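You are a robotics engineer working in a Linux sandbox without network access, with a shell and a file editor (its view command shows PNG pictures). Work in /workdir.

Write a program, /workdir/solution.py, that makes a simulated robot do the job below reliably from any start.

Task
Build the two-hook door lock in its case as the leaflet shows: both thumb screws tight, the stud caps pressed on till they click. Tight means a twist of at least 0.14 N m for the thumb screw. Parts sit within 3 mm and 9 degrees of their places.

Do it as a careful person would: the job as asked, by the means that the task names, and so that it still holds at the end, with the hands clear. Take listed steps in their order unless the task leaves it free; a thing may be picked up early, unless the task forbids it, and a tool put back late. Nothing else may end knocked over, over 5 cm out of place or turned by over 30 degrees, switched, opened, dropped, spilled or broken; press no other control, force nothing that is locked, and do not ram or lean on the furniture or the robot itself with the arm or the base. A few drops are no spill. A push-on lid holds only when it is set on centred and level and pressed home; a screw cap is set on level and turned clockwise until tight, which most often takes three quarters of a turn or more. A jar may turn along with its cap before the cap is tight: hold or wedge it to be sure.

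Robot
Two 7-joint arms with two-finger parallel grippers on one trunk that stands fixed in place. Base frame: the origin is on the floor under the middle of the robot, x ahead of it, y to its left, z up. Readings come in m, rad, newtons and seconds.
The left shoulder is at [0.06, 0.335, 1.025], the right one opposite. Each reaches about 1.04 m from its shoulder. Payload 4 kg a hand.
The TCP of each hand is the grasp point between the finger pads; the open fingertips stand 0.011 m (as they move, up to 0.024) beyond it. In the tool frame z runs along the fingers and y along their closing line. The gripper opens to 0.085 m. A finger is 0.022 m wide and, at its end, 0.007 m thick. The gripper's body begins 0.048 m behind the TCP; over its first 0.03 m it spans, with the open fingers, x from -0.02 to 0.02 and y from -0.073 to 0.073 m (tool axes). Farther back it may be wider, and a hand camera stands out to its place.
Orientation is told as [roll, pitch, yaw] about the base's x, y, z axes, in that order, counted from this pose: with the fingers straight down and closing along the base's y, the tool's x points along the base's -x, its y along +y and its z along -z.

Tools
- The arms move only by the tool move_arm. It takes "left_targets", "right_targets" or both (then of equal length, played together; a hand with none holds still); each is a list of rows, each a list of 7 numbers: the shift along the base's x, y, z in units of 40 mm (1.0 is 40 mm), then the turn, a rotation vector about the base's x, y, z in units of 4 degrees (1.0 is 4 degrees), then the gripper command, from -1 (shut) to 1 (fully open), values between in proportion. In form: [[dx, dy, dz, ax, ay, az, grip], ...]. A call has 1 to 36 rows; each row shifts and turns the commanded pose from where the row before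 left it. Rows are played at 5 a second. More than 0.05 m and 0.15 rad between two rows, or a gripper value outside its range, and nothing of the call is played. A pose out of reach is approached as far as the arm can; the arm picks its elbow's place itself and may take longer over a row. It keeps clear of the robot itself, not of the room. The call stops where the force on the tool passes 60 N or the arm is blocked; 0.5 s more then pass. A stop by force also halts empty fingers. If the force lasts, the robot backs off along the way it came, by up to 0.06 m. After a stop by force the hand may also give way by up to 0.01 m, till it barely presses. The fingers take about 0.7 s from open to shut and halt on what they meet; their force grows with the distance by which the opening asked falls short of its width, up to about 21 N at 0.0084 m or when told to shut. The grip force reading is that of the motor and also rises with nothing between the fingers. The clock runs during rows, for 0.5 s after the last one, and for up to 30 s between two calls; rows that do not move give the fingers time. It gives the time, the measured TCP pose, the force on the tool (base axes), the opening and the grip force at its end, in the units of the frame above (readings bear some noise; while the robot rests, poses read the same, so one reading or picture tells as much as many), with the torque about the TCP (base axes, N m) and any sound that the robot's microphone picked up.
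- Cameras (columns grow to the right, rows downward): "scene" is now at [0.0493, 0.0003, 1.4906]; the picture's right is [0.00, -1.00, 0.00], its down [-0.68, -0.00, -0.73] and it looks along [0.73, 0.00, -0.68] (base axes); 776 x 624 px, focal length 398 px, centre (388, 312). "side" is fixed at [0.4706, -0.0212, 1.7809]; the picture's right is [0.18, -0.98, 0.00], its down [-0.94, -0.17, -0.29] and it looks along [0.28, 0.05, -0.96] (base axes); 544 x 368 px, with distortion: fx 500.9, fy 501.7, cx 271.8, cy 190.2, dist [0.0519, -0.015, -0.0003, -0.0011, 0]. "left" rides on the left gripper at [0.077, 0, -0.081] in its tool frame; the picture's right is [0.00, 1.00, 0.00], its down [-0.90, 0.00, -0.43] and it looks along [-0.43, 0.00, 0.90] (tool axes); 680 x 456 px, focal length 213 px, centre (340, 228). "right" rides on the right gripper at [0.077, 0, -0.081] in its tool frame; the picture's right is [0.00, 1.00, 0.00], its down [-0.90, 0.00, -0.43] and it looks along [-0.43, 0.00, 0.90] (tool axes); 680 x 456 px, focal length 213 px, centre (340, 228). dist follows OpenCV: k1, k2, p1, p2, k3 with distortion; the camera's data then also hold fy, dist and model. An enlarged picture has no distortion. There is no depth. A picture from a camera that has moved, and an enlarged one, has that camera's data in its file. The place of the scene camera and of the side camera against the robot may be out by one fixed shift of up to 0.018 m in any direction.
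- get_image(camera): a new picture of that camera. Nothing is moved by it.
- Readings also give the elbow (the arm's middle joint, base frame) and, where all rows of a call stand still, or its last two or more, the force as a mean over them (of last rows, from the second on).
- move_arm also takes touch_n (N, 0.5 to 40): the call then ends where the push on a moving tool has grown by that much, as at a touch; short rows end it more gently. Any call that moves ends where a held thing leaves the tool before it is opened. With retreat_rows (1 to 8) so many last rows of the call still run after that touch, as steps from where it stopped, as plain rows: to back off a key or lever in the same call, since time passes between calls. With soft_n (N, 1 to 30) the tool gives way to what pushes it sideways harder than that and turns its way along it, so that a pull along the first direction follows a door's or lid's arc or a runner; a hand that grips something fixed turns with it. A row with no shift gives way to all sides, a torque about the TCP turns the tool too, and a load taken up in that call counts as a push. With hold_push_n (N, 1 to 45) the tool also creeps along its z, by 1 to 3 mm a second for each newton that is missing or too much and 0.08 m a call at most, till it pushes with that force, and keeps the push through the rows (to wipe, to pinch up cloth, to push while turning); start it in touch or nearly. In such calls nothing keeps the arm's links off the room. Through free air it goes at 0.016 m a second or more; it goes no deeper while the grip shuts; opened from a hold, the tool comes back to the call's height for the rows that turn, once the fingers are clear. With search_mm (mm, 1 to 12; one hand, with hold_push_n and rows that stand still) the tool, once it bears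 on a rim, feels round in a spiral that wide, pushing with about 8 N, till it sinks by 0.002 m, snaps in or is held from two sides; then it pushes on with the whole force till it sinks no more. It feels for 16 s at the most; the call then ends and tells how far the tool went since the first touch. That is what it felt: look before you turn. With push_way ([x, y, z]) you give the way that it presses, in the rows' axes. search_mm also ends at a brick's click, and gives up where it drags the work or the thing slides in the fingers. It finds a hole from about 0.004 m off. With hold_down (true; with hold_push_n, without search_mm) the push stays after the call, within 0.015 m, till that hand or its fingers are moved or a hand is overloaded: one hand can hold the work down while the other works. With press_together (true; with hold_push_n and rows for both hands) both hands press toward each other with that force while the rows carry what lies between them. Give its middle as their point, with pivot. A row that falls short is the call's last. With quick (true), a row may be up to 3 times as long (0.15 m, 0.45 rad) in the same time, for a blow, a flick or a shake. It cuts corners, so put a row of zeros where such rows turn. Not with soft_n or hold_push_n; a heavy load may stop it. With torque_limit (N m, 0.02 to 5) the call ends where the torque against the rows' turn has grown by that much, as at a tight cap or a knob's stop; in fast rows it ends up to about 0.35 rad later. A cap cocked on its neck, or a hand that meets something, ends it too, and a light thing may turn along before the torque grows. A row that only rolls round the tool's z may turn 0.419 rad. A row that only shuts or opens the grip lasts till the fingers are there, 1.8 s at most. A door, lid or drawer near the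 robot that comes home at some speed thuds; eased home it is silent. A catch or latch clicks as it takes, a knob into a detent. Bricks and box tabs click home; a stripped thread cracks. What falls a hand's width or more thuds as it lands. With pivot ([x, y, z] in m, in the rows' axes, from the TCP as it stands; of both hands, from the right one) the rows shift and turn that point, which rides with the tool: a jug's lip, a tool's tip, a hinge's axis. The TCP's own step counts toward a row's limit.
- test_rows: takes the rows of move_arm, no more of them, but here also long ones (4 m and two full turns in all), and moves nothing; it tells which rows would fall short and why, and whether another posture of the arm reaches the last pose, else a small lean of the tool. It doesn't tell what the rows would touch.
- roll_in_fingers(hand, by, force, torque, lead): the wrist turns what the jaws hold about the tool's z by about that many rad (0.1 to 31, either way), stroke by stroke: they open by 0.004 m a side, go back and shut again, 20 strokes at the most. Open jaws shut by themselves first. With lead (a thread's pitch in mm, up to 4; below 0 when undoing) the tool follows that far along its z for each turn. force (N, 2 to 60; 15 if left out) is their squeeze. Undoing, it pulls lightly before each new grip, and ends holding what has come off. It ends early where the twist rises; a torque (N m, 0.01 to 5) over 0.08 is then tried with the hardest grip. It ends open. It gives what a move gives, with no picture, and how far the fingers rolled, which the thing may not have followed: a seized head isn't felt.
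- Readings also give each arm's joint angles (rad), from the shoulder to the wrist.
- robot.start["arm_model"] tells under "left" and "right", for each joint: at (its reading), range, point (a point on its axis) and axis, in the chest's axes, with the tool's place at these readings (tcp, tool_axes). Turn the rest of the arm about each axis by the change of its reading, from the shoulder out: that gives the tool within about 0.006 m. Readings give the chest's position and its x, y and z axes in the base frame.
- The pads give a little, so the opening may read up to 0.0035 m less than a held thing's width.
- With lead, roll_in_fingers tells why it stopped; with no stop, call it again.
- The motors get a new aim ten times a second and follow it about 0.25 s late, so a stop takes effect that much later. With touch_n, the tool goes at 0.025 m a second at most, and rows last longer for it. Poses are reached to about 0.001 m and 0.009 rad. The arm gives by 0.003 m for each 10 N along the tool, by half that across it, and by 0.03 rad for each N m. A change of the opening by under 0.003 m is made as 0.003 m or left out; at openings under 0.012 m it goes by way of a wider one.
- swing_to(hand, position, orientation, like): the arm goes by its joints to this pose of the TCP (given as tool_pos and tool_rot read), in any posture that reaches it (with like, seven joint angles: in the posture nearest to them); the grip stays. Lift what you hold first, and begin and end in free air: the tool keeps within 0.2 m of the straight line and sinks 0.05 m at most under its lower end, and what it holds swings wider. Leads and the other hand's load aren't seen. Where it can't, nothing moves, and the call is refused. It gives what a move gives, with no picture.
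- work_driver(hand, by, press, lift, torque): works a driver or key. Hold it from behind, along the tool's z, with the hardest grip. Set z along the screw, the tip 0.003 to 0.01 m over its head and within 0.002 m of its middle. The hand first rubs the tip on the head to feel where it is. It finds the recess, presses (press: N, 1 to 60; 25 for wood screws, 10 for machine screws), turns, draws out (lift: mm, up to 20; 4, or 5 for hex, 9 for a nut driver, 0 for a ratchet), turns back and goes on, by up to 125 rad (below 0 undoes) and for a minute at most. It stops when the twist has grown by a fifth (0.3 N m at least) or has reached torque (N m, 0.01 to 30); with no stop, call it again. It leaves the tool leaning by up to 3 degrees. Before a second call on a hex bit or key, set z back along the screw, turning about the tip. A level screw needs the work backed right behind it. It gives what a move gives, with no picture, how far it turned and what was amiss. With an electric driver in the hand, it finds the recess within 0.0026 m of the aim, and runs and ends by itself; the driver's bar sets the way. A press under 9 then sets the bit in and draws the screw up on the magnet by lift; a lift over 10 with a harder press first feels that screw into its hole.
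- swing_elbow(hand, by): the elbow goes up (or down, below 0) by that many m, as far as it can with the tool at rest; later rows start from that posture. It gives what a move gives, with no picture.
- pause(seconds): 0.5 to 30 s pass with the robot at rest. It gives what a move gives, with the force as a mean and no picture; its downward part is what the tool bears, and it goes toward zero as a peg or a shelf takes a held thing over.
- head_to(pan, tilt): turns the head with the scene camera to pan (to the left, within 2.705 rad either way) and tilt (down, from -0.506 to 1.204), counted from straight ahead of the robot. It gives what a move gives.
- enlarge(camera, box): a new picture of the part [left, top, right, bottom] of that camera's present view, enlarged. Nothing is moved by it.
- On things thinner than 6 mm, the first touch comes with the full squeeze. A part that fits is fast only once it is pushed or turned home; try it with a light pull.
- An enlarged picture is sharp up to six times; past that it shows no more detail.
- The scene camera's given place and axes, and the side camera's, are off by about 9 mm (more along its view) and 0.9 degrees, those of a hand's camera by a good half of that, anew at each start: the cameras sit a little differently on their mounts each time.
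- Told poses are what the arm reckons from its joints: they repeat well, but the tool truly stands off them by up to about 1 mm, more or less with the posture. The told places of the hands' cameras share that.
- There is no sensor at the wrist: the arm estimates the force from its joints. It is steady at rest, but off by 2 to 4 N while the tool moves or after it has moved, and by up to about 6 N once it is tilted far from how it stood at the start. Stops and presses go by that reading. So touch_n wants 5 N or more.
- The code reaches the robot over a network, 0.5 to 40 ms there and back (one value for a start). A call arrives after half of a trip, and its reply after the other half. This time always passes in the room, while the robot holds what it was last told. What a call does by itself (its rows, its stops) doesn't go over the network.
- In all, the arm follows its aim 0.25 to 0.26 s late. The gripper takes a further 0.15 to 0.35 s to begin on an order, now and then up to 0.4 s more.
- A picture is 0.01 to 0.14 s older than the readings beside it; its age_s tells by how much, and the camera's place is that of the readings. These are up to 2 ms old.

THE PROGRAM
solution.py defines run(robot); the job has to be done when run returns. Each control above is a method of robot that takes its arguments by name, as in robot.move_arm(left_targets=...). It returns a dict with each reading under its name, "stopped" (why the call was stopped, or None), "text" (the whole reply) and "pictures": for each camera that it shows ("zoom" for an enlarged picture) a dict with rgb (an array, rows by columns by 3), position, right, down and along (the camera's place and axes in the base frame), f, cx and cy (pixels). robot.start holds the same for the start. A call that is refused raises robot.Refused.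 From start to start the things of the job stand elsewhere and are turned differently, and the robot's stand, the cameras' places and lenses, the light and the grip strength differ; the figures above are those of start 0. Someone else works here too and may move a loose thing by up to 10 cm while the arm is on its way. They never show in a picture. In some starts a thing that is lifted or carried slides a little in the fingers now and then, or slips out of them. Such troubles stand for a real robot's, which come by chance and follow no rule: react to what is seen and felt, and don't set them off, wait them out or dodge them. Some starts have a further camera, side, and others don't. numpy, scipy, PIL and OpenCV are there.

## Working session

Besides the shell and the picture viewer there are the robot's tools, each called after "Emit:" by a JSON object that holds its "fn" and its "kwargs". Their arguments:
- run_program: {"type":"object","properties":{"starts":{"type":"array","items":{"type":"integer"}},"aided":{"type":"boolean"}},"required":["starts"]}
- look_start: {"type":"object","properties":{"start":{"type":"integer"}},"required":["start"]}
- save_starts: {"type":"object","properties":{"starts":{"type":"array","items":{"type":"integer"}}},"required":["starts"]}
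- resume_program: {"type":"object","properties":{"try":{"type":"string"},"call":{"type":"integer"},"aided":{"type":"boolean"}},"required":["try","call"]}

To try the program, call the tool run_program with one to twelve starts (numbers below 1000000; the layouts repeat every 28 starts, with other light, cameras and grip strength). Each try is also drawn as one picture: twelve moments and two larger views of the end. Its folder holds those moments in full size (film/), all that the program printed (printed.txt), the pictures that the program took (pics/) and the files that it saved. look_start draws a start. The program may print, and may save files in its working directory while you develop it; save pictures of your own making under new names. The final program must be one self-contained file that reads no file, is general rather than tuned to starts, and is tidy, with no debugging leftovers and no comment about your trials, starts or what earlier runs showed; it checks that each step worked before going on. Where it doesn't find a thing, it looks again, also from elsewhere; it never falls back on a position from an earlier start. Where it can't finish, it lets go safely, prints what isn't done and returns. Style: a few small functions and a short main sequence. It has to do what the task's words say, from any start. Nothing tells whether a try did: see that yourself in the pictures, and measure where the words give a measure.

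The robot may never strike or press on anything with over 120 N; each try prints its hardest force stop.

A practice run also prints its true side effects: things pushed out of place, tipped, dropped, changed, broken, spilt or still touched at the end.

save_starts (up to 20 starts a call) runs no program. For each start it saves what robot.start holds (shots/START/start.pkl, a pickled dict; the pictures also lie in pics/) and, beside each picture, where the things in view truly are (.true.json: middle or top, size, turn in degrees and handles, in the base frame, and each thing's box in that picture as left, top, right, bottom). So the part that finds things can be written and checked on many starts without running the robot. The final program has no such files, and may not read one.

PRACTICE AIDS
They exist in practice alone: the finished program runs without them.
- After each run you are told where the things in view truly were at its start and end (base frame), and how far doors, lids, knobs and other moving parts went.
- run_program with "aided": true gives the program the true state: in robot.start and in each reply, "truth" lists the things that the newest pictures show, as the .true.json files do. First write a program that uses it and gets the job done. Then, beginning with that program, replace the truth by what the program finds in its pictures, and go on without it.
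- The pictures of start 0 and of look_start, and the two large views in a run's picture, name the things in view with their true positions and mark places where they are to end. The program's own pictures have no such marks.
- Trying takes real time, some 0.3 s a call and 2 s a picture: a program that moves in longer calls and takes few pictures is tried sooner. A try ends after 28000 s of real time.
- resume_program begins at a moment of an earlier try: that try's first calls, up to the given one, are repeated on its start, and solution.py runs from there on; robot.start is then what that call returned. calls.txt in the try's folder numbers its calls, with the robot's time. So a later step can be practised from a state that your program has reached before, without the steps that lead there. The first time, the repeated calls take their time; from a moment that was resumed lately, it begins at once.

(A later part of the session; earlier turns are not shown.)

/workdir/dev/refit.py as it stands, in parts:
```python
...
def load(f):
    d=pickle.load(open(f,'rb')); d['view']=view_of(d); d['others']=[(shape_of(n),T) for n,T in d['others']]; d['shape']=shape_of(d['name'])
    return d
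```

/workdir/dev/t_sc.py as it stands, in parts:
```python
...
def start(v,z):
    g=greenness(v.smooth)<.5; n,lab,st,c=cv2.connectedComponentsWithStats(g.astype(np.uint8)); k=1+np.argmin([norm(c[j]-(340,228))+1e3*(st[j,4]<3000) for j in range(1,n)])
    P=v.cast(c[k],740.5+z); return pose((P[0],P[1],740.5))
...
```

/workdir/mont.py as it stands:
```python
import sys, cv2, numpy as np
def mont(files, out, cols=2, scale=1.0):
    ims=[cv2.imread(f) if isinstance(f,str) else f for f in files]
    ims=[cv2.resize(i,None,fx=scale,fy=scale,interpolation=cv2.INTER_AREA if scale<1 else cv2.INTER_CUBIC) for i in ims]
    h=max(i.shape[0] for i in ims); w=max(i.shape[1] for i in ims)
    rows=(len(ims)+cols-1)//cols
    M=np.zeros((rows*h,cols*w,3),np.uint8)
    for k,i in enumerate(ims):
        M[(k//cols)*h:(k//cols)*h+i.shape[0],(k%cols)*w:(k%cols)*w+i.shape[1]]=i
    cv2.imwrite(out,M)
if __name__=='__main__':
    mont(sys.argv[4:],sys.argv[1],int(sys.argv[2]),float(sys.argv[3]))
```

```bash
cd /workdir; cat dev/harness.py dev/exp4.py build.sh dev/lg.sh dev/ed.py
```

```text
import pickle as _pk, json as _js, glob as _gl, os as _os, time as _tm, sys, traceback
np.set_printoptions(suppress=True,linewidth=200,precision=2)
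_N=[0]
def start_no(): return int(_os.getcwd().split('start')[-1].split('_')[0])
def overlay(v,items,tag,others=()):
    im=v.rgb[:,:,::-1].clip(0,255).astype(np.uint8).copy()
    for shape,T in items:
        c=contour(shape,T,v,others,spacing=5,most=900)
        for u,o in zip(v.project(c.points),c.outline): cv2.circle(im,tuple(np.round(u*16).astype(int)),12,(255,0,255) if o else (255,200,0),-1,cv2.LINE_AA,4)
    cv2.putText(im,tag,(4,16),0,.55,(0,0,255),2); cv2.imwrite(f'o{_N[0]:03d}.jpg',im)
def sp(T): return f"{T[:3,3].round(1)} {turn_vector(T).round(1)}"
_LOG=open('log.txt','w'); _T=[0]; _CALLS=[0]; _B=[None]; _R=[None]
def log(*a): _flush(); print(f'{_T[0]:.0f}s c{_CALLS[0]} o{_N[0]}',*a,file=_LOG,flush=True)
class _Robot:
    def __init__(s,r): s._r=r; s.start=r.start; s.Refused=r.Refused
    def __getattr__(s,n):
        f=getattr(s._r,n)
        def g(**a):
            _flush(); _CALLS[0]+=1
            r=f(**a)
            if 'time_s' in r:
                _T[0]=r['time_s']; _R[0]=r
                if r['right_elbow'][1]<-.5 or r['left_elbow'][1]>.5: log('  ELBOW',r['left_elbow'],r['right_elbow'])
            if n not in('enlarge','get_image'):
                extra=[l for l in r['text'].splitlines() if not l.startswith(('left_','right_','time_s','chest','head')) and 'joints allow' not in l and 'changed by as much as was asked' not in l and not('touch_n' in a and 'touch' in l)]
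                if extra: log('  text:',n,' | '.join(extra)[:300])
            return r
        return g
def _name(shape): return [(_name(s),T) for s,T in shape.bodies] if isinstance(shape,Assembly) else [k for k,s in SHAPES.items() if s is shape][0]
def _dumpview(v): return dict(rgb=cv2.imencode('.jpg',(v.rgb*.7).clip(0,255).astype(np.uint8),[1,95])[1],f=v.f,centre=v.centre,camera=v.camera,tool=v.tool,boxes=v.boxes)
_fit=fit; _PEND=[]
def _flush():
    if not _PEND: return
    P=_PEND[:]; _PEND.clear(); who,shape,guess,spread,v,others,f=max(P,key=lambda p:p[-1].support if len(P)<14 else p[-1].evidence); _N[0]+=1
    name=_name(shape); short=name if isinstance(name,str) else 'lock'
    overlay(v,[(shape,f.pose)],f'{_N[0]} {who} {short} {f.support:.2f}',others)
    _pk.dump(dict(name=name,who=who,guess=guess,spread=spread,found=f.pose,others=[(_name(o),T) for o,T in others],**_dumpview(v)),open(f'f{_N[0]:03d}.pkl','wb'))
    show=P if len(P)<4 else [P[0],(who,shape,P[0][2],spread,v,others,f)]
    fr=v.tool[:3,:3].T if who=='locate_in_hand' else np.eye(3)
    log('   fit',who,short,' | '.join(f'{p[-1].support:.2f} {(offset(p[-1].pose,p[2]).reshape(2,3)@fr.T).ravel().round(1)}' for p in show))
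def fit(shape,guess,spread,views,others=()):
    f=_fit(shape,guess,spread,views,others); fr=sys._getframe(1)
    while fr.f_code.co_name.startswith('<') or fr.f_code.co_name in('near','best_fit'): fr=fr.f_back
    if shape is OPEN_FINGERS:
        if len(views)==3: log('   gauge',f'{f.support:.2f}')
    elif views[0].size[0]==680: _PEND.append((fr.f_code.co_name,shape,guess,spread,views[0],others,f))
    return f
def _wrap(owner,name,before=None,after=None):
    g=globals(); old=getattr(owner,name) if owner else g[name]
    def new(*a,**k):
        if before: before(*a,**k)
        r=old(*a,**k)
        if after: after(r,*a,**k)
        return r
    setattr(owner,name,new) if owner else g.__setitem__(name,new)
_GOAL=[None]
def _rel(h):
    o=offset(h.tool,_GOAL[0]).reshape(2,3); return (o@(_B[0].site[:3,:3] if _B[0].site is not None else np.eye(3))).ravel().round(1)
_wrap(Bench,'pick',lambda b,t,*a:log('PICK',t.kind.name,sp(t.pose)),lambda p,b,t,goals,e:log('  picked',p.hand.side,p.hold.grip.width,f'open {p.hand.opening:.1f} cost {p.cost:.1f} stance',p.hand.stance(p.hand.tool).round(),'goal',sp(goals[p.goal])))
_wrap(Bench,'reach_down',lambda b,h,g:setattr(h,'lv0',h.level),lambda r,b,h,g:log('   reach',r,f'level {h.lv0:.1f}->{h.level:.1f} gap {tip_height(g,h.opening):.1f} off',offset(h.tool,g).round(1)))
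_wrap(Bench,'set_down',lambda b,h,s:log('  SETDOWN',h.load.thing.kind.name,sp(s)))
_wrap(None,'press_home',lambda h,g,s:(_GOAL.__setitem__(0,g),log('   touch',h.load.thing.kind.name,_rel(h),f'level {h.level:.1f}')),lambda r,h,g,s:log('   pressed',r,_rel(h),_R[0][h.side+'_force']))
_wrap(None,'inspect',None,lambda r,b,h,t,s,**k:log('  VERIFY',t.kind.name,f'{r[0].support:.2f}',offset(inv(b.site)@r[0].pose,s).round(1),'level',offset(inv(b.site)@r[1],s)[[0,1,5]].round(1)))
def _rolled(r,h,control,**a):
    if control=='roll_in_fingers': log('   rolled',a['by'],a['torque'],h.tool[:3,3].round(1),r[h.side+'_moment'],r.get('truth') and 'T')
_wrap(Hand,'call',None,_rolled)
_SV=[0]
def _scanned(scans,b):
    _SV[0]+=1; _pk.dump(dict(views=[_dumpview(s.view) for s in scans],state=_state(b,0)),open(f's{_CALLS[0]:04d}.pkl','wb'))
_wrap(Bench,'scan_table',None,_scanned)
_wrap(None,'find_things',None,lambda r,s,w,k:log('SURVEY wanted',len(w) if len(w)>6 else [x.name for x in w],'found',len(r) if len(r)>6 else [(t.kind.name,sp(t.pose)) for t in r]))
def _state(b,step):
    return dict(start=start_no(),time=_T[0],calls=_CALLS[0],step=step,hands=[{k:v for k,v in h.__dict__.items() if k not in('robot','load')} for h in b.hands],
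        things=[dict(t.__dict__,kind=t.kind.name) for t in b.things],table=b.table.__dict__ if b.table else None,
        rest={k:v for k,v in b.__dict__.items() if k not in('hands','things','table')})
def _restore(b,d):
    for h,x in zip(b.hands,d['hands']): h.__dict__.update(x)
    b.things=[Thing(**dict(t,kind=KINDS[t['kind']])) for t in d['things']]
    if d['table']: b.table=Table.__new__(Table); b.table.__dict__.update(d['table'])
    b.__dict__.update(d['rest']); _CALLS[0]=d['calls']; _T[0]=d['time']; _STEP[1]=d['step']
_STEP=[0,0]; _init=Bench.__init__
def _init2(self,robot):
    t=robot.start['time_s']; _B[0]=self
    if 'left_tool_pos' not in robot.start or 'chest position' not in robot.start: robot.start.update(robot.pause(seconds=.5))
    _init(self,robot)
    if t==0: return
    for f in sorted(_gl.glob(f'/workdir/runs/*_start{start_no()}*/ck_*.pkl'))[::-1]:
        d=_pk.load(open(f,'rb'))
        if 'step' in d and abs(d['time']-t)<.6 and np.allclose([h['tool'][:2,3] for h in d['hands']],[1000*np.array(robot.start[s+'_tool_pos'][:2]) for s in('left','right')],atol=.5): _restore(self,d); log('resumed',f); return
    raise SystemExit('no checkpoint at %s'%t)
Bench.__init__=_init2
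_persist=persist; _STOP=[999]
def persist(bench,step,*a):
    _STEP[0]+=1
    if _STEP[0]<_STEP[1]: return True
    if _STEP[0]>_STOP[0] and step is not withdraw: return False
    _pk.dump(_state(bench,_STEP[0]),open(f'ck_{_CALLS[0]:04d}.pkl','wb')); log('STEP',_STEP[0],step.__name__,*a[:1])
    return _persist(bench,step,*a)
_Trouble=Trouble.__init__
def _tr(self,*a): _Trouble(self,*a); log('TROUBLE',*a)
Trouble.__init__=_tr
_run=run
def run(robot):
    t=_tm.time()
    try: _run(_Robot(robot))
    except Exception: log(traceback.format_exc()); print('EXC',traceback.format_exc()[-300:])
    log('END real',round(_tm.time()-t),'cpu',round(_tm.process_time()))
_DROPS={0:['screw','cap','handle','guide','spindle','cylinder','plunger'],
        1:['cylinder','screw','spindle','detent','cap','lever','handle'],
        2:['guide','handle','screw','cap','hook','spindle','hub'],
        3:['cap','detent','lever','cylinder','screw','guide','faceplate']}
_rng=np.random.default_rng(start_no())
def _truth(b,name,tag):
    key={'handle':'pull handle','spindle':'spindle','cap':'stud cap'}.get(name,name)
    for h in sorted(b.hands,key=lambda h:h.tool[2,3])[:1]:
        T=h.robot.get_image(camera=h.side).get('truth') or []; T=T.get('things',T) if isinstance(T,dict) else T
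        log('TRUTH',tag,[(np.round(np.array(t['centre'])*1e3).tolist(),t['yaw'],t['tilt']) for t in T if key in t['name'] and 'centre' in t])
def _drop(b,name):
    if _D.get('done')==name: return
    thing=min([t for t in named(b.loose,name) if t.upright],key=lambda t:t.middle[0])
    hand=b.pick(thing,[thing.pose],[0]).hand
    spots,c=clear_spots(b.table,thing.kind,thing.kind.rests[0],b.taken()); d=spots[:,:2,3]-hand.tool[:2,3]
    to=spots[np.argmin(c+norm(d,axis=1)/60+(np.abs(spots[:,0,3]-640)>70)*9+(norm(spots[:,:2,3]-hand.shoulder[:2],axis=1)>680)*9),:2,3]
    s=hand.stance(hand.tool); way=unit(np.array([0,_rng.choice([-1,1])])+_rng.normal(size=2)*.2)
    b.travel(hand,tool_pose(*(to-way*35),s[2]+15,s[3],*((25,0) if name in('handle',) else (s[4]+25,10))) @ pose() if name not in('handle','faceplate') else tool_pose(*(to-way*35),s[2]+15,s[3],0,28))
    hand.load=None; hand.asked=min(85,hand.opening+25); _D['done']=name
    hand.play([np.r_[way*14,0,0,0,0]]*4+[np.r_[0,0,20,0,0,0]]*2); _truth(b,name,'dropped')
    raise Trouble('staged drop')
_D={}
def _stand(b,name):
    _drop(b,name)
    if sum(t.kind.name==name for t in b.things)<KINDS[name].count: raise Trouble('not found')
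    for thing in [t for t in b.loose if t.fallen and t.kind.grips]:
        for _ in range(4):
            if thing.upright:
                b.locate(b.approach(thing,[thing.pose],[0],b.hands,45).hand,thing); _truth(b,thing.kind.name,'checked '+sp(thing.pose))
                if thing.upright: thing.fallen=False; break
            b.shift(thing,*b.stopovers(thing,pose((600,0,TABLE+30),90)))
def run(robot):
    global TRIES; TRIES=5; t=_tm.time()
    r=_Robot(robot); b=Bench(r)
    try:
        persist(b,get_ready); persist(b,Bench.survey)
        for name in _DROPS[start_no()%4]:
            if _T[0]<1500: log('RESULT',name,persist(b,_stand,name))
    except Exception: log(traceback.format_exc())
    log('END real',round(_tm.time()-t),'cpu',round(_tm.process_time()))
#!/bin/sh
# build.sh [extra dev files...] : joins src/*.py (and any dev additions) into solution.py
cd /workdir && python - "$@" <<'PY'
import glob,sys
open('solution.py','w').write('\n\n'.join(open(f).read().strip('\n')+'\n' for f in sorted(glob.glob('src/*.py'))+sys.argv[1:]))
PY
python -m py_compile solution.py
#!/bin/sh
# lg.sh run-dir... : short log
for d in "$@"; do echo "== $d"; grep -v '^ *File\|^    \|~~~\|CHECKPOINT\|keys:' $d/log.txt | cut -c1-${W:-200}; done
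def sub(f,a,b,n=1):
    f='/workdir/src/'+f; s=open(f).read(); assert s.count(a)>=1,(f,a); open(f,'w').write(s.replace(a,b) if n==0 else s.replace(a,b,n))
```

```bash
cd /workdir; W=190 dev/lg.sh runs/020_start3 | grep -v "ELBOW" | head -150; grep -c ELBOW runs/020_start*/log.txt
```

```text
== runs/020_start3
0s c0 o0 STEP 1 get_ready
19s c7 o0    gauge 0.82
32s c15 o0    gauge 0.91
32s c15 o0 STEP 2 survey
55s c39 o0 SURVEY wanted 22 found 22
55s c39 o0 STEP 3 _stand cap
55s c39 o0 PICK cap [ 550.2 -147.8  740. ] [ 0.  0. -0.]
75s c41 o1    fit locate cap 0.72 [ 0.4 -0.   0.2  0.   0.   0.3]
89s c47 o1    reach True level 0.0->0.1 gap 0.9 off [-0.3  0.3  0.2  0.   0.  -0.2]
92s c49 o1   picked right 14 open 14.0 cost 1.4 stance [ 551. -147.  801. -300.    0.    0.] goal [ 550.2 -147.8  740. ] [ 0.  0. -0.]
96s c52 o1 TRUTH dropped []
96s c52 o1 TROUBLE staged drop
132s c80 o1 SURVEY wanted ['cap'] found [('cap', '[ 554.3 -175.4  752. ] [180.   -0.1  -0. ]')]
138s c82 o2    fit locate cap 0.70 [-0.1 -0.1  0.1  0.   0.  -0. ] | 0.70 [-0.1 -0.1  0.1  0.  -0.  20. ]
138s c82 o2 PICK cap [ 554.2 -175.6  752.1] [180.   -0.1  -0. ]
153s c86 o3    fit locate cap 0.72 [-0.2 -0.4  0.1 -0.  -0.  -0.3] | 0.72 [-0.2 -0.4  0.1 -0.  -0.  -0.3]
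158s c89 o3    reach True level 0.0->0.2 gap 1.6 off [-0.4 -0.5 -0.6  0.   0.1 -0.1]
161s c91 o3   picked right 14 open 14.0 cost 22.9 stance [ 543. -176.  804.   -1.  -20.    0.] goal [ 550.  -170.   749.1] [ 78.7  78.7 -62.6]
161s c91 o3   SETDOWN cap [ 550.  -170.   749.1] [ 78.7  78.7 -62.6]
180s c95 o4    fit locate_in_hand cap 0.48 [-0.4 -0.2 -0.1  0.  -0.1  0.1] | 0.55 [ 0.6 -0.3 -1.4  0.1 -0.4  0.6] | 0.46 [ 0.8 -0.2 -1.7  0.2  0.4 -0.6]
188s c99 o4 PICK cap [ 550.  -167.5  747. ] [ 69.3  69.3 -69.3]
205s c102 o4   text: move_arm the right upper arm leant on something, up to 28 N | stops so far: 1 | stopped in row 7 (right hand): the arm was blocked (upper arm on something outside); the 
205s c102 o4 TROUBLE the right arm was stopped
207s c103 o4   text: move_arm the right upper arm leant on something, up to 66 N | hardest press of base, trunk or arm so far: 62 N | stops so far: 2 | stopped in row 4 (right hand): the arm
207s c103 o4 TROUBLE the right arm was stopped
209s c104 o4   text: move_arm hardest press of base, trunk or arm so far: 62 N | stops so far: 2
211s c105 o4   text: move_arm hardest press of base, trunk or arm so far: 62 N | stops so far: 2
215s c106 o4   text: swing_to hardest press of base, trunk or arm so far: 62 N | stops so far: 2
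217s c107 o4   text: move_arm hardest press of base, trunk or arm so far: 62 N | stops so far: 2
220s c108 o4   text: move_arm hardest press of base, trunk or arm so far: 62 N | stops so far: 2
222s c113 o4   text: move_arm hardest press of base, trunk or arm so far: 62 N | stops so far: 2
224s c118 o4   text: move_arm hardest press of base, trunk or arm so far: 62 N | stops so far: 2
227s c119 o4   text: move_arm hardest press of base, trunk or arm so far: 62 N | stops so far: 2
229s c124 o4   text: move_arm hardest press of base, trunk or arm so far: 62 N | stops so far: 2
229s c128 o4 SURVEY wanted ['faceplate'] found [('faceplate', '[532.6  62.5 740. ] [ -0.   -0.  -94.3]')]
234s c129 o4   text: move_arm hardest press of base, trunk or arm so far: 62 N | stops so far: 2
236s c130 o4   text: move_arm hardest press of base, trunk or arm so far: 62 N | stops so far: 2
243s c131 o4   text: swing_to hardest press of base, trunk or arm so far: 62 N | stops so far: 2
246s c132 o4   text: move_arm hardest press of base, trunk or arm so far: 62 N | stops so far: 2
246s c133 o5    fit locate faceplate 0.96 [-0.8 -0.4  0.   0.   0.  -0.1] | 0.96 [-0.8 -0.4  0.   0.   0.  -0.1]
246s c133 o5 PICK cap [ 550.  -167.5  747. ] [ 69.3  69.3 -69.3]
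253s c134 o5   text: move_arm hardest press of base, trunk or arm so far: 62 N | stops so far: 2
260s c135 o5   text: swing_to hardest press of base, trunk or arm so far: 62 N | stops so far: 2
263s c136 o5   text: move_arm hardest press of base, trunk or arm so far: 62 N | stops so far: 2
265s c137 o5   text: move_arm hardest press of base, trunk or arm so far: 62 N | stops so far: 2
268s c138 o5   text: swing_to hardest press of base, trunk or arm so far: 62 N | stops so far: 2
272s c139 o5   text: move_arm the right upper arm leant on something, up to 35 N | hardest press of base, trunk or arm so far: 62 N | stops so far: 3 | stopped in row 10 (right hand): the ar
272s c139 o5 TROUBLE the right arm was stopped
274s c140 o5   text: move_arm hardest press of base, trunk or arm so far: 62 N | stops so far: 3
276s c141 o5   text: move_arm hardest press of base, trunk or arm so far: 62 N | stops so far: 3
279s c142 o5   text: swing_to hardest press of base, trunk or arm so far: 62 N | stops so far: 3
282s c143 o5   text: move_arm hardest press of base, trunk or arm so far: 62 N | stops so far: 3
285s c144 o5   text: move_arm hardest press of base, trunk or arm so far: 62 N | stops so far: 3
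287s c149 o5   text: move_arm hardest press of base, trunk or arm so far: 62 N | stops so far: 3
289s c154 o5   text: move_arm hardest press of base, trunk or arm so far: 62 N | stops so far: 3
292s c155 o5   text: move_arm hardest press of base, trunk or arm so far: 62 N | stops so far: 3
295s c160 o5   text: move_arm hardest press of base, trunk or arm so far: 62 N | stops so far: 3
295s c164 o5 SURVEY wanted 22 found 22
295s c164 o5 RESULT cap True
295s c164 o5 STEP 4 _stand detent
295s c164 o5 PICK detent [523.1 256.4 740. ] [ 0.   0.  73.1]
310s c165 o5   text: move_arm hardest press of base, trunk or arm so far: 62 N | stops so far: 3
312s c166 o5   text: move_arm hardest press of base, trunk or arm so far: 62 N | stops so far: 3
316s c167 o5   text: swing_to hardest press of base, trunk or arm so far: 62 N | stops so far: 3
319s c168 o5   text: move_arm hardest press of base, trunk or arm so far: 62 N | stops so far: 3
319s c169 o6    fit locate detent 0.75 [ 0.1 -2.6  0.3  0.   0.  -0.6]
320s c170 o6   text: move_arm hardest press of base, trunk or arm so far: 62 N | stops so far: 3
326s c171 o6   text: swing_to hardest press of base, trunk or arm so far: 62 N | stops so far: 3
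328s c172 o6   text: move_arm hardest press of base, trunk or arm so far: 62 N | stops so far: 3
330s c173 o6   text: move_arm hardest press of base, trunk or arm so far: 62 N | stops so far: 3
330s c174 o6   text: move_arm hardest press of base, trunk or arm so far: 62 N | stops so far: 3
330s c174 o6    reach True level 0.0->0.1 gap 1.1 off [-0.4 -0.5  0.1 -0.1 -0.3  0.3]
332s c175 o6   text: move_arm hardest press of base, trunk or arm so far: 62 N | stops so far: 3
334s c176 o6   text: move_arm hardest press of base, trunk or arm so far: 62 N | stops so far: 3
334s c176 o6   picked left 16 open 16.0 cost 1.4 stance [522. 254. 801. 163.   0.  -0.] goal [523.1 256.4 740. ] [ 0.   0.  73.1]
336s c177 o6   text: move_arm hardest press of base, trunk or arm so far: 62 N | stops so far: 3
337s c178 o6   text: move_arm hardest press of base, trunk or arm so far: 62 N | stops so far: 3
337s c179 o6 TRUTH dropped [([581.0, 251.0, 747.0], 81.0, 180)]
337s c179 o6 TROUBLE staged drop
340s c180 o6   text: move_arm hardest press of base, trunk or arm so far: 62 N | stops so far: 3
342s c185 o6   text: move_arm hardest press of base, trunk or arm so far: 62 N | stops so far: 3
344s c190 o6   text: move_arm hardest press of base, trunk or arm so far: 62 N | stops so far: 3
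346s c191 o6   text: move_arm hardest press of base, trunk or arm so far: 62 N | stops so far: 3
349s c192 o6   text: swing_to hardest press of base, trunk or arm so far: 62 N | stops so far: 3
352s c193 o6   text: move_arm hardest press of base, trunk or arm so far: 62 N | stops so far: 3
355s c198 o6   text: move_arm hardest press of base, trunk or arm so far: 62 N | stops so far: 3
355s c202 o6 SURVEY wanted ['detent'] found [('detent', '[580.7 252.2 753.2] [138.2 115.4   0. ]')]
360s c203 o6   text: move_arm hardest press of base, trunk or arm so far: 62 N | stops so far: 3
361s c204 o6   text: move_arm hardest press of base, trunk or arm so far: 62 N | stops so far: 3
367s c205 o6   text: swing_to hardest press of base, trunk or arm so far: 62 N | stops so far: 3
370s c206 o6   text: move_arm hardest press of base, trunk or arm so far: 62 N | stops so far: 3
370s c207 o7    fit locate detent 0.91 [ 0.3 -1.5  0.2  0.   0.   0.9] | 0.91 [ 0.3 -1.5  0.2  0.   0.   0.9]
370s c207 o7 PICK detent [581.  250.7 753.4] [137.3 116.4   0. ]
378s c208 o7   text: move_arm hardest press of base, trunk or arm so far: 62 N | stops so far: 3
388s c209 o7   text: swing_to hardest press of base, trunk or arm so far: 62 N | stops so far: 3
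390s c210 o7   text: move_arm hardest press of base, trunk or arm so far: 62 N | stops so far: 3
390s c211 o8    fit locate detent 0.85 [-0.1  0.   0.3  0.   0.   0.1] | 0.85 [-0.1  0.   0.3  0.   0.   0.1]
393s c212 o8   text: move_arm hardest press of base, trunk or arm so far: 62 N | stops so far: 3
396s c213 o8   text: move_arm hardest press of base, trunk or arm so far: 62 N | stops so far: 3
396s c214 o8   text: move_arm hardest press of base, trunk or arm so far: 62 N | stops so far: 3
396s c214 o8    reach True level 0.0->0.1 gap 0.9 off [-0.3  0.   0.1  0.  -0.1  0.1]
398s c215 o8   text: move_arm hardest press of base, trunk or arm so far: 62 N | stops so far: 3
400s c216 o8   text: move_arm hardest press of base, trunk or arm so far: 62 N | stops so far: 3
400s c216 o8   picked left 18 open 18.0 cost 21.3 stance [579. 240. 803.  81. -30.  -0.] goal [580.  280.  752.2] [-85.2  85.2  57.4]
400s c216 o8   SETDOWN detent [580.  280.  752.2] [-85.2  85.2  57.4]
402s c217 o8   text: move_arm hardest press of base, trunk or arm so far: 62 N | stops so far: 3
412s c218 o8   text: swing_to hardest press of base, trunk or arm so far: 62 N | stops so far: 3
414s c219 o8   text: move_arm hardest press of base, trunk or arm so far: 62 N | stops so far: 3
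414s c220 o9    fit locate_in_hand detent 0.55 [-0.  -0.5 -0.2 -0.  -0.4 -0.3] | 0.89 [-0.5 -0.4  0.9 -0.1 -5.  -0.1] | 0.76 [ -2.6   0.1   4.6  -0.2 -11.6  -0.5]
416s c221 o9   text: move_arm hardest press of base, trunk or arm so far: 62 N | stops so far: 3
418s c222 o9   text: move_arm hardest press of base, trunk or arm so far: 62 N | stops so far: 3
420s c223 o9   text: move_arm hardest press of base, trunk or arm so far: 62 N | stops so far: 3
422s c224 o9   text: move_arm hardest press of base, trunk or arm so far: 62 N | stops so far: 3
422s c224 o9 PICK detent [580.3 275.5 748. ] [-69.3  69.3  69.3]
430s c225 o9   text: move_arm hardest press of base, trunk or arm so far: 62 N | stops so far: 3
430s c226 o10    fit locate detent 0.78 [-0.5  1.1  0.3 -0.  -0.  -0.2] | 0.78 [-0.5  1.1  0.3 -0.  -0.  -0.2]
434s c227 o10   text: move_arm hardest press of base, trunk or arm so far: 62 N | stops so far: 3
436s c228 o10   text: move_arm hardest press of base, trunk or arm so far: 62 N | stops so far: 3
437s c229 o10   text: move_arm hardest press of base, trunk or arm so far: 62 N | stops so far: 3
437s c229 o10    reach True level 0.1->0.0 gap 1.6 off [ 0.5  0.2 -0.4  0.   0.1  0. ]
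438s c230 o10   text: move_arm hardest press of base, trunk or arm so far: 62 N | stops so far: 3
440s c231 o10   text: move_arm hardest press of base, trunk or arm so far: 62 N | stops so far: 3
440s c231 o10   picked left 18 open 18.0 cost 6.8 stance [580. 290. 804. 270. -20.  -0.] goal [580.  280.  744.4] [ 28.2  28.2 -86.8]
440s c231 o10   SETDOWN detent [580.  280.  744.4] [ 28.2  28.2 -86.8]
442s c232 o10   text: move_arm hardest press of base, trunk or arm so far: 62 N | stops so far: 3
451s c233 o10   text: swing_to hardest press of base, trunk or arm so far: 62 N | stops so far: 3
453s c234 o10   text: move_arm hardest press of base, trunk or arm so far: 62 N | stops so far: 3
453s c235 o11    fit locate_in_hand detent 0.67 [-0.4  0.4 -0.1  0.1 -0.2 -0.3] | 0.67 [-0.5 -0.4 -0.3 -0.1 -1.9  0.3] | 0.63 [-0.5 -0.4 -0.3 -0.1 -1.9  0.5]
455s c236 o11   text: move_arm hardest press of base, trunk or arm so far: 62 N | stops so far: 3
458s c237 o11   text: move_arm hardest press of base, trunk or arm so far: 62 N | stops so far: 3
459s c238 o11   text: move_arm hardest press of base, trunk or arm so far: 62 N | stops so far: 3
461s c239 o11   text: move_arm hardest press of base, trunk or arm so far: 62 N | stops so far: 3
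463s c240 o11   text: move_arm hardest press of base, trunk or arm so far: 62 N | stops so far: 3
468s c241 o11   text: swing_to hardest press of base, trunk or arm so far: 62 N | stops so far: 3
470s c242 o11   text: move_arm hardest press of base, trunk or arm so far: 62 N | stops so far: 3
470s c243 o12    fit locate detent 0.76 [ 0.1  0.4  0.3 -0.  -0.  -0.3] | 0.76 [ 0.1  0.4  0.3 -0.  -0.  -0.3]
470s c244 o12 TRUTH checked [579.7 282.1 740.3] [ -0.   -0.  -90.3] [([580.0, 282.0, 747.0], -90.0, 0)]
470s c244 o12 RESULT detent True
470s c244 o12 STEP 5 _stand lever
470s c244 o12 PICK lever [ 606.2 -307.9  740. ] [ 0.   0.  77.9]
475s c245 o12   text: move_arm hardest press of base, trunk or arm so far: 62 N | stops so far: 3
476s c246 o12   text: move_arm hardest press of base, trunk or arm so far: 62 N | stops so far: 3
480s c247 o12   text: swing_to hardest press of base, trunk or arm so far: 62 N | stops so far: 3
482s c248 o12   text: move_arm hardest press of base, trunk or arm so far: 62 N | stops so far: 3
482s c249 o13    fit locate lever 0.65 [ 0.1 -0.3  0.5  0.   0.   0.3]
484s c250 o13   text: move_arm hardest press of base, trunk or arm so far: 62 N | stops so far: 3
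486s c251 o13   text: move_arm hardest press of base, trunk or arm so far: 62 N | stops so far: 3
487s c252 o13   text: move_arm hardest press of base, trunk or arm so far: 62 N | stops so far: 3
487s c252 o13    reach True level 0.0->0.3 gap 1.4 off [ 0.7 -0.1 -0.3  0.2  0.1  0.2]
runs/020_start0/log.txt:24
runs/020_start1/log.txt:11
runs/020_start2/log.txt:6
runs/020_start3/log.txt:6
```

```bash
cd /workdir; for k in 0 1 2 3; do echo == $k; grep -n "ELBOW\|leant\|TROUBLE\|RESULT\|STEP" runs/020_start$k/log.txt | cut -c1-330; done
```

```text
== 0
1:0s c0 o0 STEP 1 get_ready
4:32s c15 o0 STEP 2 survey
6:55s c39 o0 STEP 3 _stand screw
12:95s c50 o1 TROUBLE staged drop
23:183s c101 o5   ELBOW [0.2093, 0.396, 1.4129] [0.3389, -0.5029, 1.2879]
24:184s c102 o5   ELBOW [0.2093, 0.396, 1.4129] [0.3379, -0.5031, 1.2889]
26:185s c103 o5   ELBOW [0.2093, 0.396, 1.4129] [0.3379, -0.5031, 1.2889]
32:201s c113 o7 RESULT screw True
33:201s c113 o7 STEP 4 _stand cap
39:234s c128 o8 TROUBLE staged drop
47:311s c168 o10   ELBOW [0.4291, 0.5032, 1.1312] [0.209, -0.3859, 1.414]
49:312s c170 o11   ELBOW [0.4341, 0.5041, 1.106] [0.209, -0.3859, 1.414]
50:315s c171 o11   ELBOW [0.4359, 0.505, 1.0939] [0.209, -0.3859, 1.414]
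51:316s c172 o11   ELBOW [0.437, 0.5038, 1.0941] [0.209, -0.3859, 1.414]
52:318s c173 o11   ELBOW [0.426, 0.5139, 1.1201] [0.209, -0.3859, 1.414]
55:339s c180 o12 TROUBLE no hand can take the cap there
65:420s c229 o15 RESULT cap True
66:420s c229 o15 STEP 5 _stand handle
73:464s c246 o16 TROUBLE staged drop
90:588s c309 o22 RESULT handle True
91:588s c309 o22 STEP 6 _stand guide
97:630s c326 o23 TROUBLE staged drop
102:658s c354 o25 RESULT guide True
103:658s c354 o25 STEP 7 _stand spindle
109:680s c365 o26 TROUBLE staged drop
126:754s c420 o32 RESULT spindle True
127:754s c420 o32 STEP 8 _stand cylinder
132:778s c430 o33   ELBOW [0.2181, 0.3588, 1.414] [0.288, -0.511, 1.329]
134:780s c432 o33 TROUBLE staged drop
139:839s c468 o35 TROUBLE the cylinder lies another way up
143:896s c500 o36   ELBOW [0.207, 0.3999, 1.4129] [0.3021, -0.5218, 1.3099]
145:899s c502 o37   ELBOW [0.207, 0.3999, 1.4129] [0.317, -0.536, 1.286]
146:899s c502 o37   text: move_arm the right upper arm leant on something, up to 12 N
147:900s c503 o37   ELBOW [0.207, 0.3999, 1.4129] [0.318, -0.5359, 1.286]
148:903s c504 o37   ELBOW [0.207, 0.3999, 1.4129] [0.32, -0.5378, 1.2821]
149:903s c504 o37   text: move_arm the right upper arm leant on something, up to 48 N | hardest press of base, trunk or arm so far: 48 N
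151:903s c504 o37 TROUBLE the fingers did not close on the cylinder
152:905s c505 o37   ELBOW [0.207, 0.3999, 1.4129] [0.3149, -0.5381, 1.287]
153:905s c505 o37   text: move_arm the right upper arm leant on something, up to 78 N | hardest press of base, trunk or arm so far: 77 N | stops so far: 1 | stopped in row 2 (right hand): the arm was blocked (upper arm on something outside); the commanded pose is now the measured one
154:905s c505 o37 TROUBLE the right arm was stopped
155:907s c506 o37   ELBOW [0.207, 0.3999, 1.4129] [0.2921, -0.5259, 1.3162]
166:932s c530 o37 RESULT cylinder True
167:932s c530 o37 STEP 9 _stand plunger
185:983s c544 o38 TROUBLE staged drop
224:1099s c597 o42   ELBOW [0.21, 0.388, 1.4141] [0.329, -0.5119, 1.292]
226:1101s c598 o42   ELBOW [0.21, 0.388, 1.4141] [0.332, -0.5199, 1.2831]
227:1101s c598 o42   text: move_arm the right upper arm leant on something, up to 20 N | hardest press of base, trunk or arm so far: 77 N | stops so far: 1
229:1101s c598 o42 TROUBLE the fingers did not close on the cylinder
230:1103s c599 o42   ELBOW [0.21, 0.388, 1.4141] [0.3132, -0.5109, 1.3081]
231:1103s c599 o42   text: move_arm the right upper arm leant on something, up to 31 N | hardest press of base, trunk or arm so far: 77 N | stops so far: 1
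232:1104s c600 o42   ELBOW [0.21, 0.388, 1.4141] [0.31, -0.5111, 1.3111]
254:1180s c635 o44   ELBOW [0.2069, 0.3928, 1.4138] [0.3029, -0.5209, 1.3099]
257:1184s c637 o45   ELBOW [0.2069, 0.3928, 1.4138] [0.3179, -0.535, 1.286]
258:1184s c637 o45   text: move_arm the right upper arm leant on something, up to 4 N | hardest press of base, trunk or arm so far: 77 N | stops so far: 1
259:1186s c638 o45   ELBOW [0.2069, 0.3928, 1.4138] [0.3199, -0.5381, 1.282]
260:1186s c638 o45   text: move_arm the right upper arm leant on something, up to 52 N | hardest press of base, trunk or arm so far: 77 N | stops so far: 1
262:1186s c638 o45 TROUBLE the fingers did not close on the cylinder
263:1188s c639 o45   ELBOW [0.2069, 0.3928, 1.4138] [0.3141, -0.538, 1.288]
264:1188s c639 o45   text: move_arm the right upper arm leant on something, up to 79 N | hardest press of base, trunk or arm so far: 77 N | stops so far: 2 | stopped in row 2 (right hand): the arm was blocked (upper arm on something outside); the commanded pose is now the measured one
265:1188s c639 o45 TROUBLE the right arm was stopped
266:1190s c640 o45   ELBOW [0.2069, 0.3928, 1.4138] [0.2908, -0.526, 1.316]
277:1214s c664 o45 RESULT plunger True
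== 1
1:0s c0 o0 STEP 1 get_ready
2:8s c1 o0   ELBOW [0.2052, 0.4141, 1.411] [0.2303, -0.511, 1.3641]
5:32s c15 o0 STEP 2 survey
7:55s c39 o0 STEP 3 _stand cylinder
13:92s c49 o1 TROUBLE staged drop
18:141s c81 o3 TROUBLE the cylinder lies another way up
21:183s c110 o4 TROUBLE the faceplate is not where it was
34:312s c169 o9 RESULT cylinder True
35:312s c169 o9 STEP 4 _stand screw
41:349s c184 o10 TROUBLE staged drop
56:478s c247 o14 TROUBLE the screw slipped out of the fingers
67:560s c297 o18 RESULT screw True
68:560s c297 o18 STEP 5 _stand spindle
74:584s c309 o19 TROUBLE staged drop
85:654s c354 o23   ELBOW [0.2129, 0.375, 1.414] [0.4091, -0.5121, 1.1739]
86:657s c355 o23   ELBOW [0.2129, 0.375, 1.414] [0.4111, -0.5119, 1.1679]
87:658s c356 o23   ELBOW [0.2129, 0.375, 1.414] [0.4111, -0.5119, 1.1679]
89:659s c357 o23   ELBOW [0.2129, 0.375, 1.414] [0.4111, -0.5119, 1.1679]
90:661s c358 o23   ELBOW [0.2129, 0.375, 1.414] [0.404, -0.5091, 1.188]
96:675s c367 o25 RESULT spindle True
97:675s c367 o25 STEP 6 _stand detent
103:700s c380 o26 TROUBLE staged drop
114:794s c433 o30 RESULT detent True
115:794s c433 o30 STEP 7 _stand cap
121:820s c447 o31 TROUBLE staged drop
130:913s c495 o34   ELBOW [0.236, 0.3139, 1.407] [0.401, -0.5429, 1.15]
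132:915s c497 o35   ELBOW [0.236, 0.3139, 1.407] [0.4092, -0.544, 1.1241]
133:918s c498 o35   ELBOW [0.236, 0.3139, 1.407] [0.411, -0.5451, 1.112]
134:919s c499 o35   ELBOW [0.236, 0.3139, 1.407] [0.411, -0.5451, 1.112]
135:921s c500 o35   ELBOW [0.236, 0.3139, 1.407] [0.3981, -0.5531, 1.1399]
146:988s c527 o39 RESULT cap True
147:988s c527 o39 STEP 8 _stand lever
153:1017s c539 o40 TROUBLE staged drop
158:1069s c572 o42 RESULT lever True
159:1069s c572 o42 STEP 9 _stand handle
165:1108s c585 o43 TROUBLE staged drop
182:1218s c648 o49 RESULT handle True
== 2
1:0s c0 o0 STEP 1 get_ready
4:32s c15 o0 STEP 2 survey
6:56s c39 o0 STEP 3 _stand guide
12:111s c53 o1 TROUBLE staged drop
17:144s c84 o3 RESULT guide True
18:144s c84 o3 STEP 4 _stand handle
24:176s c97 o4 TROUBLE staged drop
28:209s c125 o6 TROUBLE the screw is not where it was
47:339s c193 o13 TROUBLE the screw is not where it was
61:485s c263 o19 RESULT handle True
62:485s c263 o19 STEP 5 _stand screw
68:508s c276 o20 TROUBLE staged drop
82:618s c335 o26 RESULT screw True
83:618s c335 o26 STEP 6 _stand cap
89:634s c345 o27 TROUBLE staged drop
117:844s c440 o36   ELBOW [0.2277, 0.3262, 1.4109] [0.3069, -0.5679, 1.2681]
119:846s c442 o37   ELBOW [0.2277, 0.3262, 1.4109] [0.318, -0.584, 1.2391]
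120:848s c443 o37   ELBOW [0.2277, 0.3262, 1.4109] [0.323, -0.588, 1.2279]
121:850s c444 o37   ELBOW [0.2277, 0.3262, 1.4109] [0.323, -0.588, 1.2279]
122:852s c445 o37   ELBOW [0.2277, 0.3262, 1.4109] [0.3019, -0.5779, 1.2629]
123:852s c445 o37 RESULT cap True
124:852s c445 o37 STEP 7 _stand hook
130:899s c463 o38 TROUBLE staged drop
143:1031s c528 o43 RESULT hook True
144:1031s c528 o43 STEP 8 _stand spindle
150:1056s c541 o44 TROUBLE staged drop
152:1071s c563 o44 TROUBLE no hand can take the spindle there
154:1089s c585 o44 TROUBLE no hand can take the spindle there
156:1117s c611 o44 TROUBLE no hand can take the spindle there
158:1135s c633 o44 RESULT spindle True
159:1135s c633 o44 STEP 9 _stand hub
165:1175s c645 o45 TROUBLE staged drop
170:1228s c679 o48 TROUBLE no hand can take the spindle there
178:1290s c721 o51 TROUBLE no hand can take the spindle there
180:1315s c746 o51 TROUBLE no hand can take the spindle there
185:1389s c799 o52   ELBOW [0.2071, 0.3947, 1.4139] [0.2921, -0.515, 1.3241]
187:1389s c800 o53 TROUBLE the spindle lies another way up
188:1389s c800 o53 RESULT hub False
== 3
1:0s c0 o0 STEP 1 get_ready
4:32s c15 o0 STEP 2 survey
6:55s c39 o0 STEP 3 _stand cap
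12:96s c52 o1 TROUBLE staged drop
22:205s c102 o4   text: move_arm the right upper arm leant on something, up to 28 N | stops so far: 1 | stopped in row 7 (right hand): the arm was blocked (upper arm on something outside); the commanded pose is now the measured one
23:205s c102 o4 TROUBLE the right arm was stopped
24:207s c103 o4   text: move_arm the right upper arm leant on something, up to 66 N | hardest press of base, trunk or arm so far: 62 N | stops so far: 2 | stopped in row 4 (right hand): the arm was blocked (upper arm on something outside); the commanded pose is now the measured one
25:207s c103 o4 TROUBLE the right arm was stopped
47:272s c139 o5   text: move_arm the right upper arm leant on something, up to 35 N | hardest press of base, trunk or arm so far: 62 N | stops so far: 3 | stopped in row 10 (right hand): the arm was blocked (upper arm on something outside); the commanded pose is now the measured one
48:272s c139 o5 TROUBLE the right arm was stopped
59:295s c164 o5 RESULT cap True
60:295s c164 o5 STEP 4 _stand detent
79:337s c179 o6 TROUBLE staged drop
127:453s c234 o10   ELBOW [0.3491, 0.503, 1.277] [0.2079, -0.392, 1.4138]
130:455s c236 o11   ELBOW [0.363, 0.509, 1.256] [0.2079, -0.392, 1.4138]
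132:458s c237 o11   ELBOW [0.367, 0.512, 1.2479] [0.2079, -0.392, 1.4138]
134:459s c238 o11   ELBOW [0.367, 0.512, 1.2479] [0.2079, -0.392, 1.4138]
136:461s c239 o11   ELBOW [0.3481, 0.51, 1.2728] [0.2079, -0.392, 1.4138]
143:470s c244 o12 RESULT detent True
144:470s c244 o12 STEP 5 _stand lever
158:492s c255 o13   text: move_arm the right upper arm leant on something, up to 71 N | hardest press of base, trunk or arm so far: 66 N | stops so far: 4 | stopped in row 8 (right hand): the arm was blocked (upper arm on something outside); the commanded pose is now the measured one
159:492s c255 o13 TROUBLE the right arm was stopped
161:494s c256 o13   text: move_arm the right upper arm leant on something, up to 56 N | hardest press of base, trunk or arm so far: 66 N | stops so far: 5 | stopped in row 1 (right hand): the arm was blocked (upper arm on something outside); the commanded pose is now the measured one
162:494s c256 o13 TROUBLE the right arm was stopped
164:496s c257 o13   text: move_arm the right upper arm leant on something, up to 56 N | hardest press of base, trunk or arm so far: 66 N | stops so far: 6 | stopped in row 1 (right hand): the arm was blocked (upper arm on something outside); the commanded pose is now the measured one
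165:496s c257 o13 TROUBLE the right arm was stopped
167:497s c258 o13   text: move_arm the right upper arm leant on something, up to 52 N | hardest press of base, trunk or arm so far: 66 N | stops so far: 7 | stopped in row 1 (right hand): the arm was blocked (upper arm on something outside); the commanded pose is now the measured one
168:497s c258 o13 TROUBLE the right arm was stopped
170:498s c259 o13   text: move_arm the right upper arm leant on something, up to 54 N | hardest press of base, trunk or arm so far: 66 N | stops so far: 8 | stopped in row 1 (right hand): the arm was blocked (upper arm on something outside); the commanded pose is now the measured one
171:498s c259 o13 TROUBLE the right arm was stopped
172:498s c259 o13 RESULT lever False
173:498s c259 o13 STEP 6 _stand cylinder
175:503s c260 o13   text: move_arm the right upper arm leant on something, up to 54 N | hardest press of base, trunk or arm so far: 66 N | stops so far: 8
190:529s c272 o14 TROUBLE staged drop
235:634s c326 o19 TROUBLE the cylinder lies another way up
295:756s c393 o25 RESULT cylinder True
296:756s c393 o25 STEP 7 _stand screw
312:777s c405 o26 TROUBLE staged drop
353:859s c456 o30 RESULT screw True
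354:859s c456 o30 STEP 8 _stand guide
368:883s c467 o31   ELBOW [0.3821, 0.5169, 1.2209] [0.21, -0.391, 1.413]
372:884s c469 o31 TROUBLE staged drop
389:921s c500 o33 RESULT guide True
390:921s c500 o33 STEP 9 _stand faceplate
407:952s c513 o34 TROUBLE staged drop
440:1015s c556 o38 RESULT faceplate True
```

```bash
cd /workdir; ls runs/020_start3 | head -30; ls runs/020_start3/film; sed -n 95,106p runs/020_start3/calls.txt | cut -c1-400; python - <<'E'
import pickle,json
s=pickle.load(open('shots/3/start.pkl','rb'))
print(json.dumps(s['arm_model'],indent=0,default=str)[:3000].replace('\n',' '))
E
```

```text
calls.txt
ck_0000.pkl
ck_0015.pkl
ck_0039.pkl
ck_0164.pkl
ck_0244.pkl
ck_0259.pkl
ck_0393.pkl
ck_0456.pkl
ck_0500.pkl
f001.pkl
f002.pkl
f003.pkl
f004.pkl
f005.pkl
f006.pkl
f007.pkl
f008.pkl
f009.pkl
f010.pkl
f011.pkl
f012.pkl
f013.pkl
f014.pkl
f015.pkl
f016.pkl
f017.pkl
f018.pkl
f019.pkl
f020.pkl
00_0s.png
01_27s.png
02_83s.png
03_114s.png
04_177s.png
05_227s.png
06_328s.png
07_412s.png
08_581s.png
09_726s.png
10_946s.png
11_1017s.png
95 180.1 s enlarge
96 181.7 s move_arm
97 184.2 s move_arm
98 185.7 s move_arm
99 187.6 s move_arm
100 193.2 s move_arm
101 203.4 s swing_to
102 205.3 s move_arm
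103 207.2 s move_arm
104 209.1 s move_arm
105 211.0 s move_arm
106 214.7 s swing_to
{ "left": { "at": [ -0.20455, 0.46234, -0.76079, 1.36205, 0.31521, 1.43867, 2.59722 ], "range": [ [ -3.05433, 3.05433 ], [ -2.19911, 2.19911 ], [ -3.05433, 3.05433 ], [ 0.03491, 2.53073 ], [ -3.05433, 3.05433 ], [ -2.04204, 2.04204 ], [ -3.05433, 3.05433 ] ], "point": [ [ 0.06, 0.33, -0.1284 ], [ 0.0589, 0.3353, 0.0 ], [ 0.1495, 0.3606, 0.1883 ], [ 0.2385, 0.3743, 0.3785 ], [ 0.4124, 0.2621, 0.3533 ], [ 0.5022, 0.2076, 0.3395 ], [ 0.5023, 0.2073, 0.172 ] ], "axis": [ [ 0.0, 0.0, -1.0 ], [ -0.2031, 0.9792, 0.0 ], [ 0.4368, 0.0906, 0.895 ], [ 0.4572, 0.8345, -0.3076 ], [ 0.8484, -0.513, -0.1305 ], [ 0.5174, 0.8558, -0.0002 ], [ 0.001, -0.0009, -1.0 ] ], "slides": [ false, false, false, false, false, false, false ], "tcp": [ 0.5024, 0.2071, 0.03 ], "tool_axes": [ [ -1.0, -0.0006, -0.001 ], [ -0.0006, 1.0, -0.0009 ], [ 0.001, -0.0009, -1.0 ] ] }, "right": { "at": [ -0.37751, 0.49096, -0.94894, 1.46904, 0.39933, 1.38474, 2.55324 ], "range": [ [ -3.05433, 3.05433 ], [ -2.19911, 2.19911 ], [ -3.05433, 3.05433 ], [ 0.03491, 2.53073 ], [ -3.05433, 3.05433 ], [ -2.04204, 2.04204 ], [ -3.05433, 3.05433 ] ], "point": [ [ 0.06, -0.33, -0.1284 ], [ 0.058, -0.335, 0.0 ], [ 0.1479, -0.3775, 0.1855 ], [ 0.2372, -0.4089, 0.3735 ], [ 0.4048, -0.2901, 0.3376 ], [ 0.4913, -0.2321, 0.3182 ], [ 0.4913, -0.2317, 0.1507 ] ], "axis": [ [ 0.0, 0.0, 1.0 ], [ 0.3686, 0.9296, 0.0 ], [ -0.4383, 0.1738, -0.8818 ], [ -0.4515, 0.8057, 0.3833 ], [ -0.8177, -0.5456, 0.1837 ], [ -0.5549, 0.8319, 0.0013 ], [ -0.0004, -0.0017, 1.0 ] ], "slides": [ false, false, false, false, false, false, false ], "tcp": [ 0.4913, -0.2314, 0.0087 ], "tool_axes": [ [ -1.0, 0.0001, -0.0004 ], [ 0.0001, 1.0, 0.0018 ], [ 0.0004, 0.0017, -1.0 ] ] }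 }
```

View /workdir/runs/020_start3/film/05_227s.png

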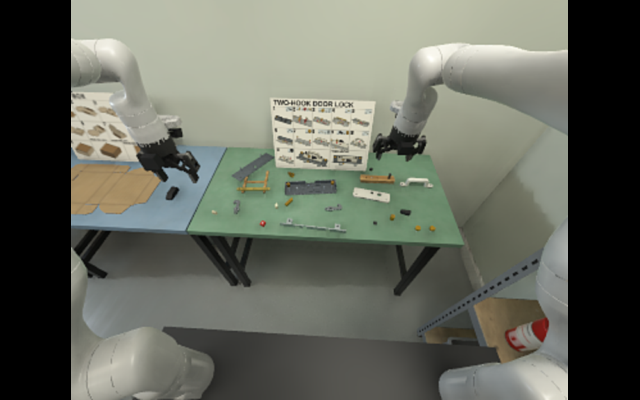

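```bash
cd /workdir; ls runs/020_start3 | grep -v "^f0\|^o0\|^ck\|^s0"; ls runs/020_start3/pics | head -5; ls runs/020_start3/pics | wc -l; ls shots; ls shots/3; python - <<'E'
import pickle
for k in range(14):
    try: s=pickle.load(open(f'shots/{k}/start.pkl','rb'))
    except Exception as e: print(k,e); continue
    print(k,s['chest position'],s['head pan, tilt'] if 'head pan, tilt' in s else '', list(s['pictures']), s['right_elbow'], s['left_elbow'])
E
```

```text
calls.txt
film
film.png
log.txt
pics
printed.txt
solution.py
000_left.json
000_left.png
000_right.json
000_right.png
000_scene.json
444
0
1
10
11
12
13
2
3
4
5
6
7
8
9
pics
start.pkl
0 [-0.0, -0.0001, 1.0247] [0.002, 0.75] ['scene', 'right', 'left', 'side'] [0.263, -0.4039, 1.386] [0.1838, 0.3472, 1.427]
1 [0.0002, 0.0, 1.0248] [-0.007, 0.85] ['scene', 'right', 'left', 'side'] [0.2303, -0.511, 1.3641] [0.295, 0.306, 1.373]
2 [0.0, -0.0001, 1.0248] [-0.133, 0.871] ['scene', 'right', 'left', 'side'] [0.235, -0.246, 1.3979] [0.1899, 0.278, 1.422]
3 [0.0001, 0.0, 1.0248] [0.059, 0.88] ['scene', 'right', 'left', 'side'] [0.2372, -0.409, 1.3981] [0.2381, 0.3739, 1.4029]
4 [0.0001, 0.0001, 1.0246] [-0.225, 0.885] ['scene', 'right', 'left', 'side'] [0.222, -0.4821, 1.3819] [0.2059, 0.3181, 1.419]
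5 [-0.0001, 0.0001, 1.0248] [0.024, 0.874] ['scene', 'right', 'left', 'side'] [0.281, -0.3412, 1.383] [0.249, 0.3501, 1.3999]
6 [-0.0, -0.0, 1.0248] [-0.134, 0.773] ['scene', 'right', 'left', 'side'] [0.2371, -0.5069, 1.3629] [0.3059, 0.2838, 1.3629]
7 [-0.0002, -0.0001, 1.0248] [-0.122, 0.855] ['scene', 'right', 'left', 'side'] [0.2211, -0.2001, 1.3921] [0.2241, 0.3321, 1.4121]
8 [0.0001, 0.0002, 1.0249] [-0.253, 0.84] ['scene', 'right', 'left', 'side'] [0.2629, -0.4681, 1.3671] [0.215, 0.3042, 1.415]
9 [-0.0001, 0.0, 1.0248] [0.08, 0.838] ['scene', 'right', 'left', 'side'] [0.2639, -0.462, 1.3681] [0.2281, 0.3771, 1.4078]
10 [0.0002, -0.0002, 1.0248] [-0.073, 0.855] ['scene', 'right', 'left', 'side'] [0.2821, -0.4829, 1.348] [0.221, 0.2819, 1.4101]
11 [-0.0002, -0.0, 1.0248] [0.112, 0.742] ['scene', 'right', 'left', 'side'] [0.2219, -0.3078, 1.4129] [0.21, 0.4242, 1.407]
12 [-0.0, -0.0001, 1.0248] [0.075, 0.791] ['scene', 'right', 'left', 'side'] [0.2301, -0.4931, 1.3739] [0.1998, 0.3621, 1.4201]
13 [0.0, 0.0001, 1.0248] [-0.084, 0.838] ['scene', 'right', 'left', 'side'] [0.2617, -0.3691, 1.3921] [0.2661, 0.43, 1.3781]
```

```bash
cd /workdir; ls shots/3/pics; python mont.py tmp/m.png 3 0.75 shots/0/pics/*scene.png shots/3/pics/*scene.png shots/1/pics/*scene.png shots/2/pics/*scene.png shots/8/pics/*scene.png shots/4/pics/*scene.png
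```

```text
000_left.json
000_left.png
000_left.true.json
000_right.json
000_right.png
000_right.true.json
000_scene.json
000_scene.png
000_scene.true.json
000_side.json
000_side.png
000_side.true.json
```

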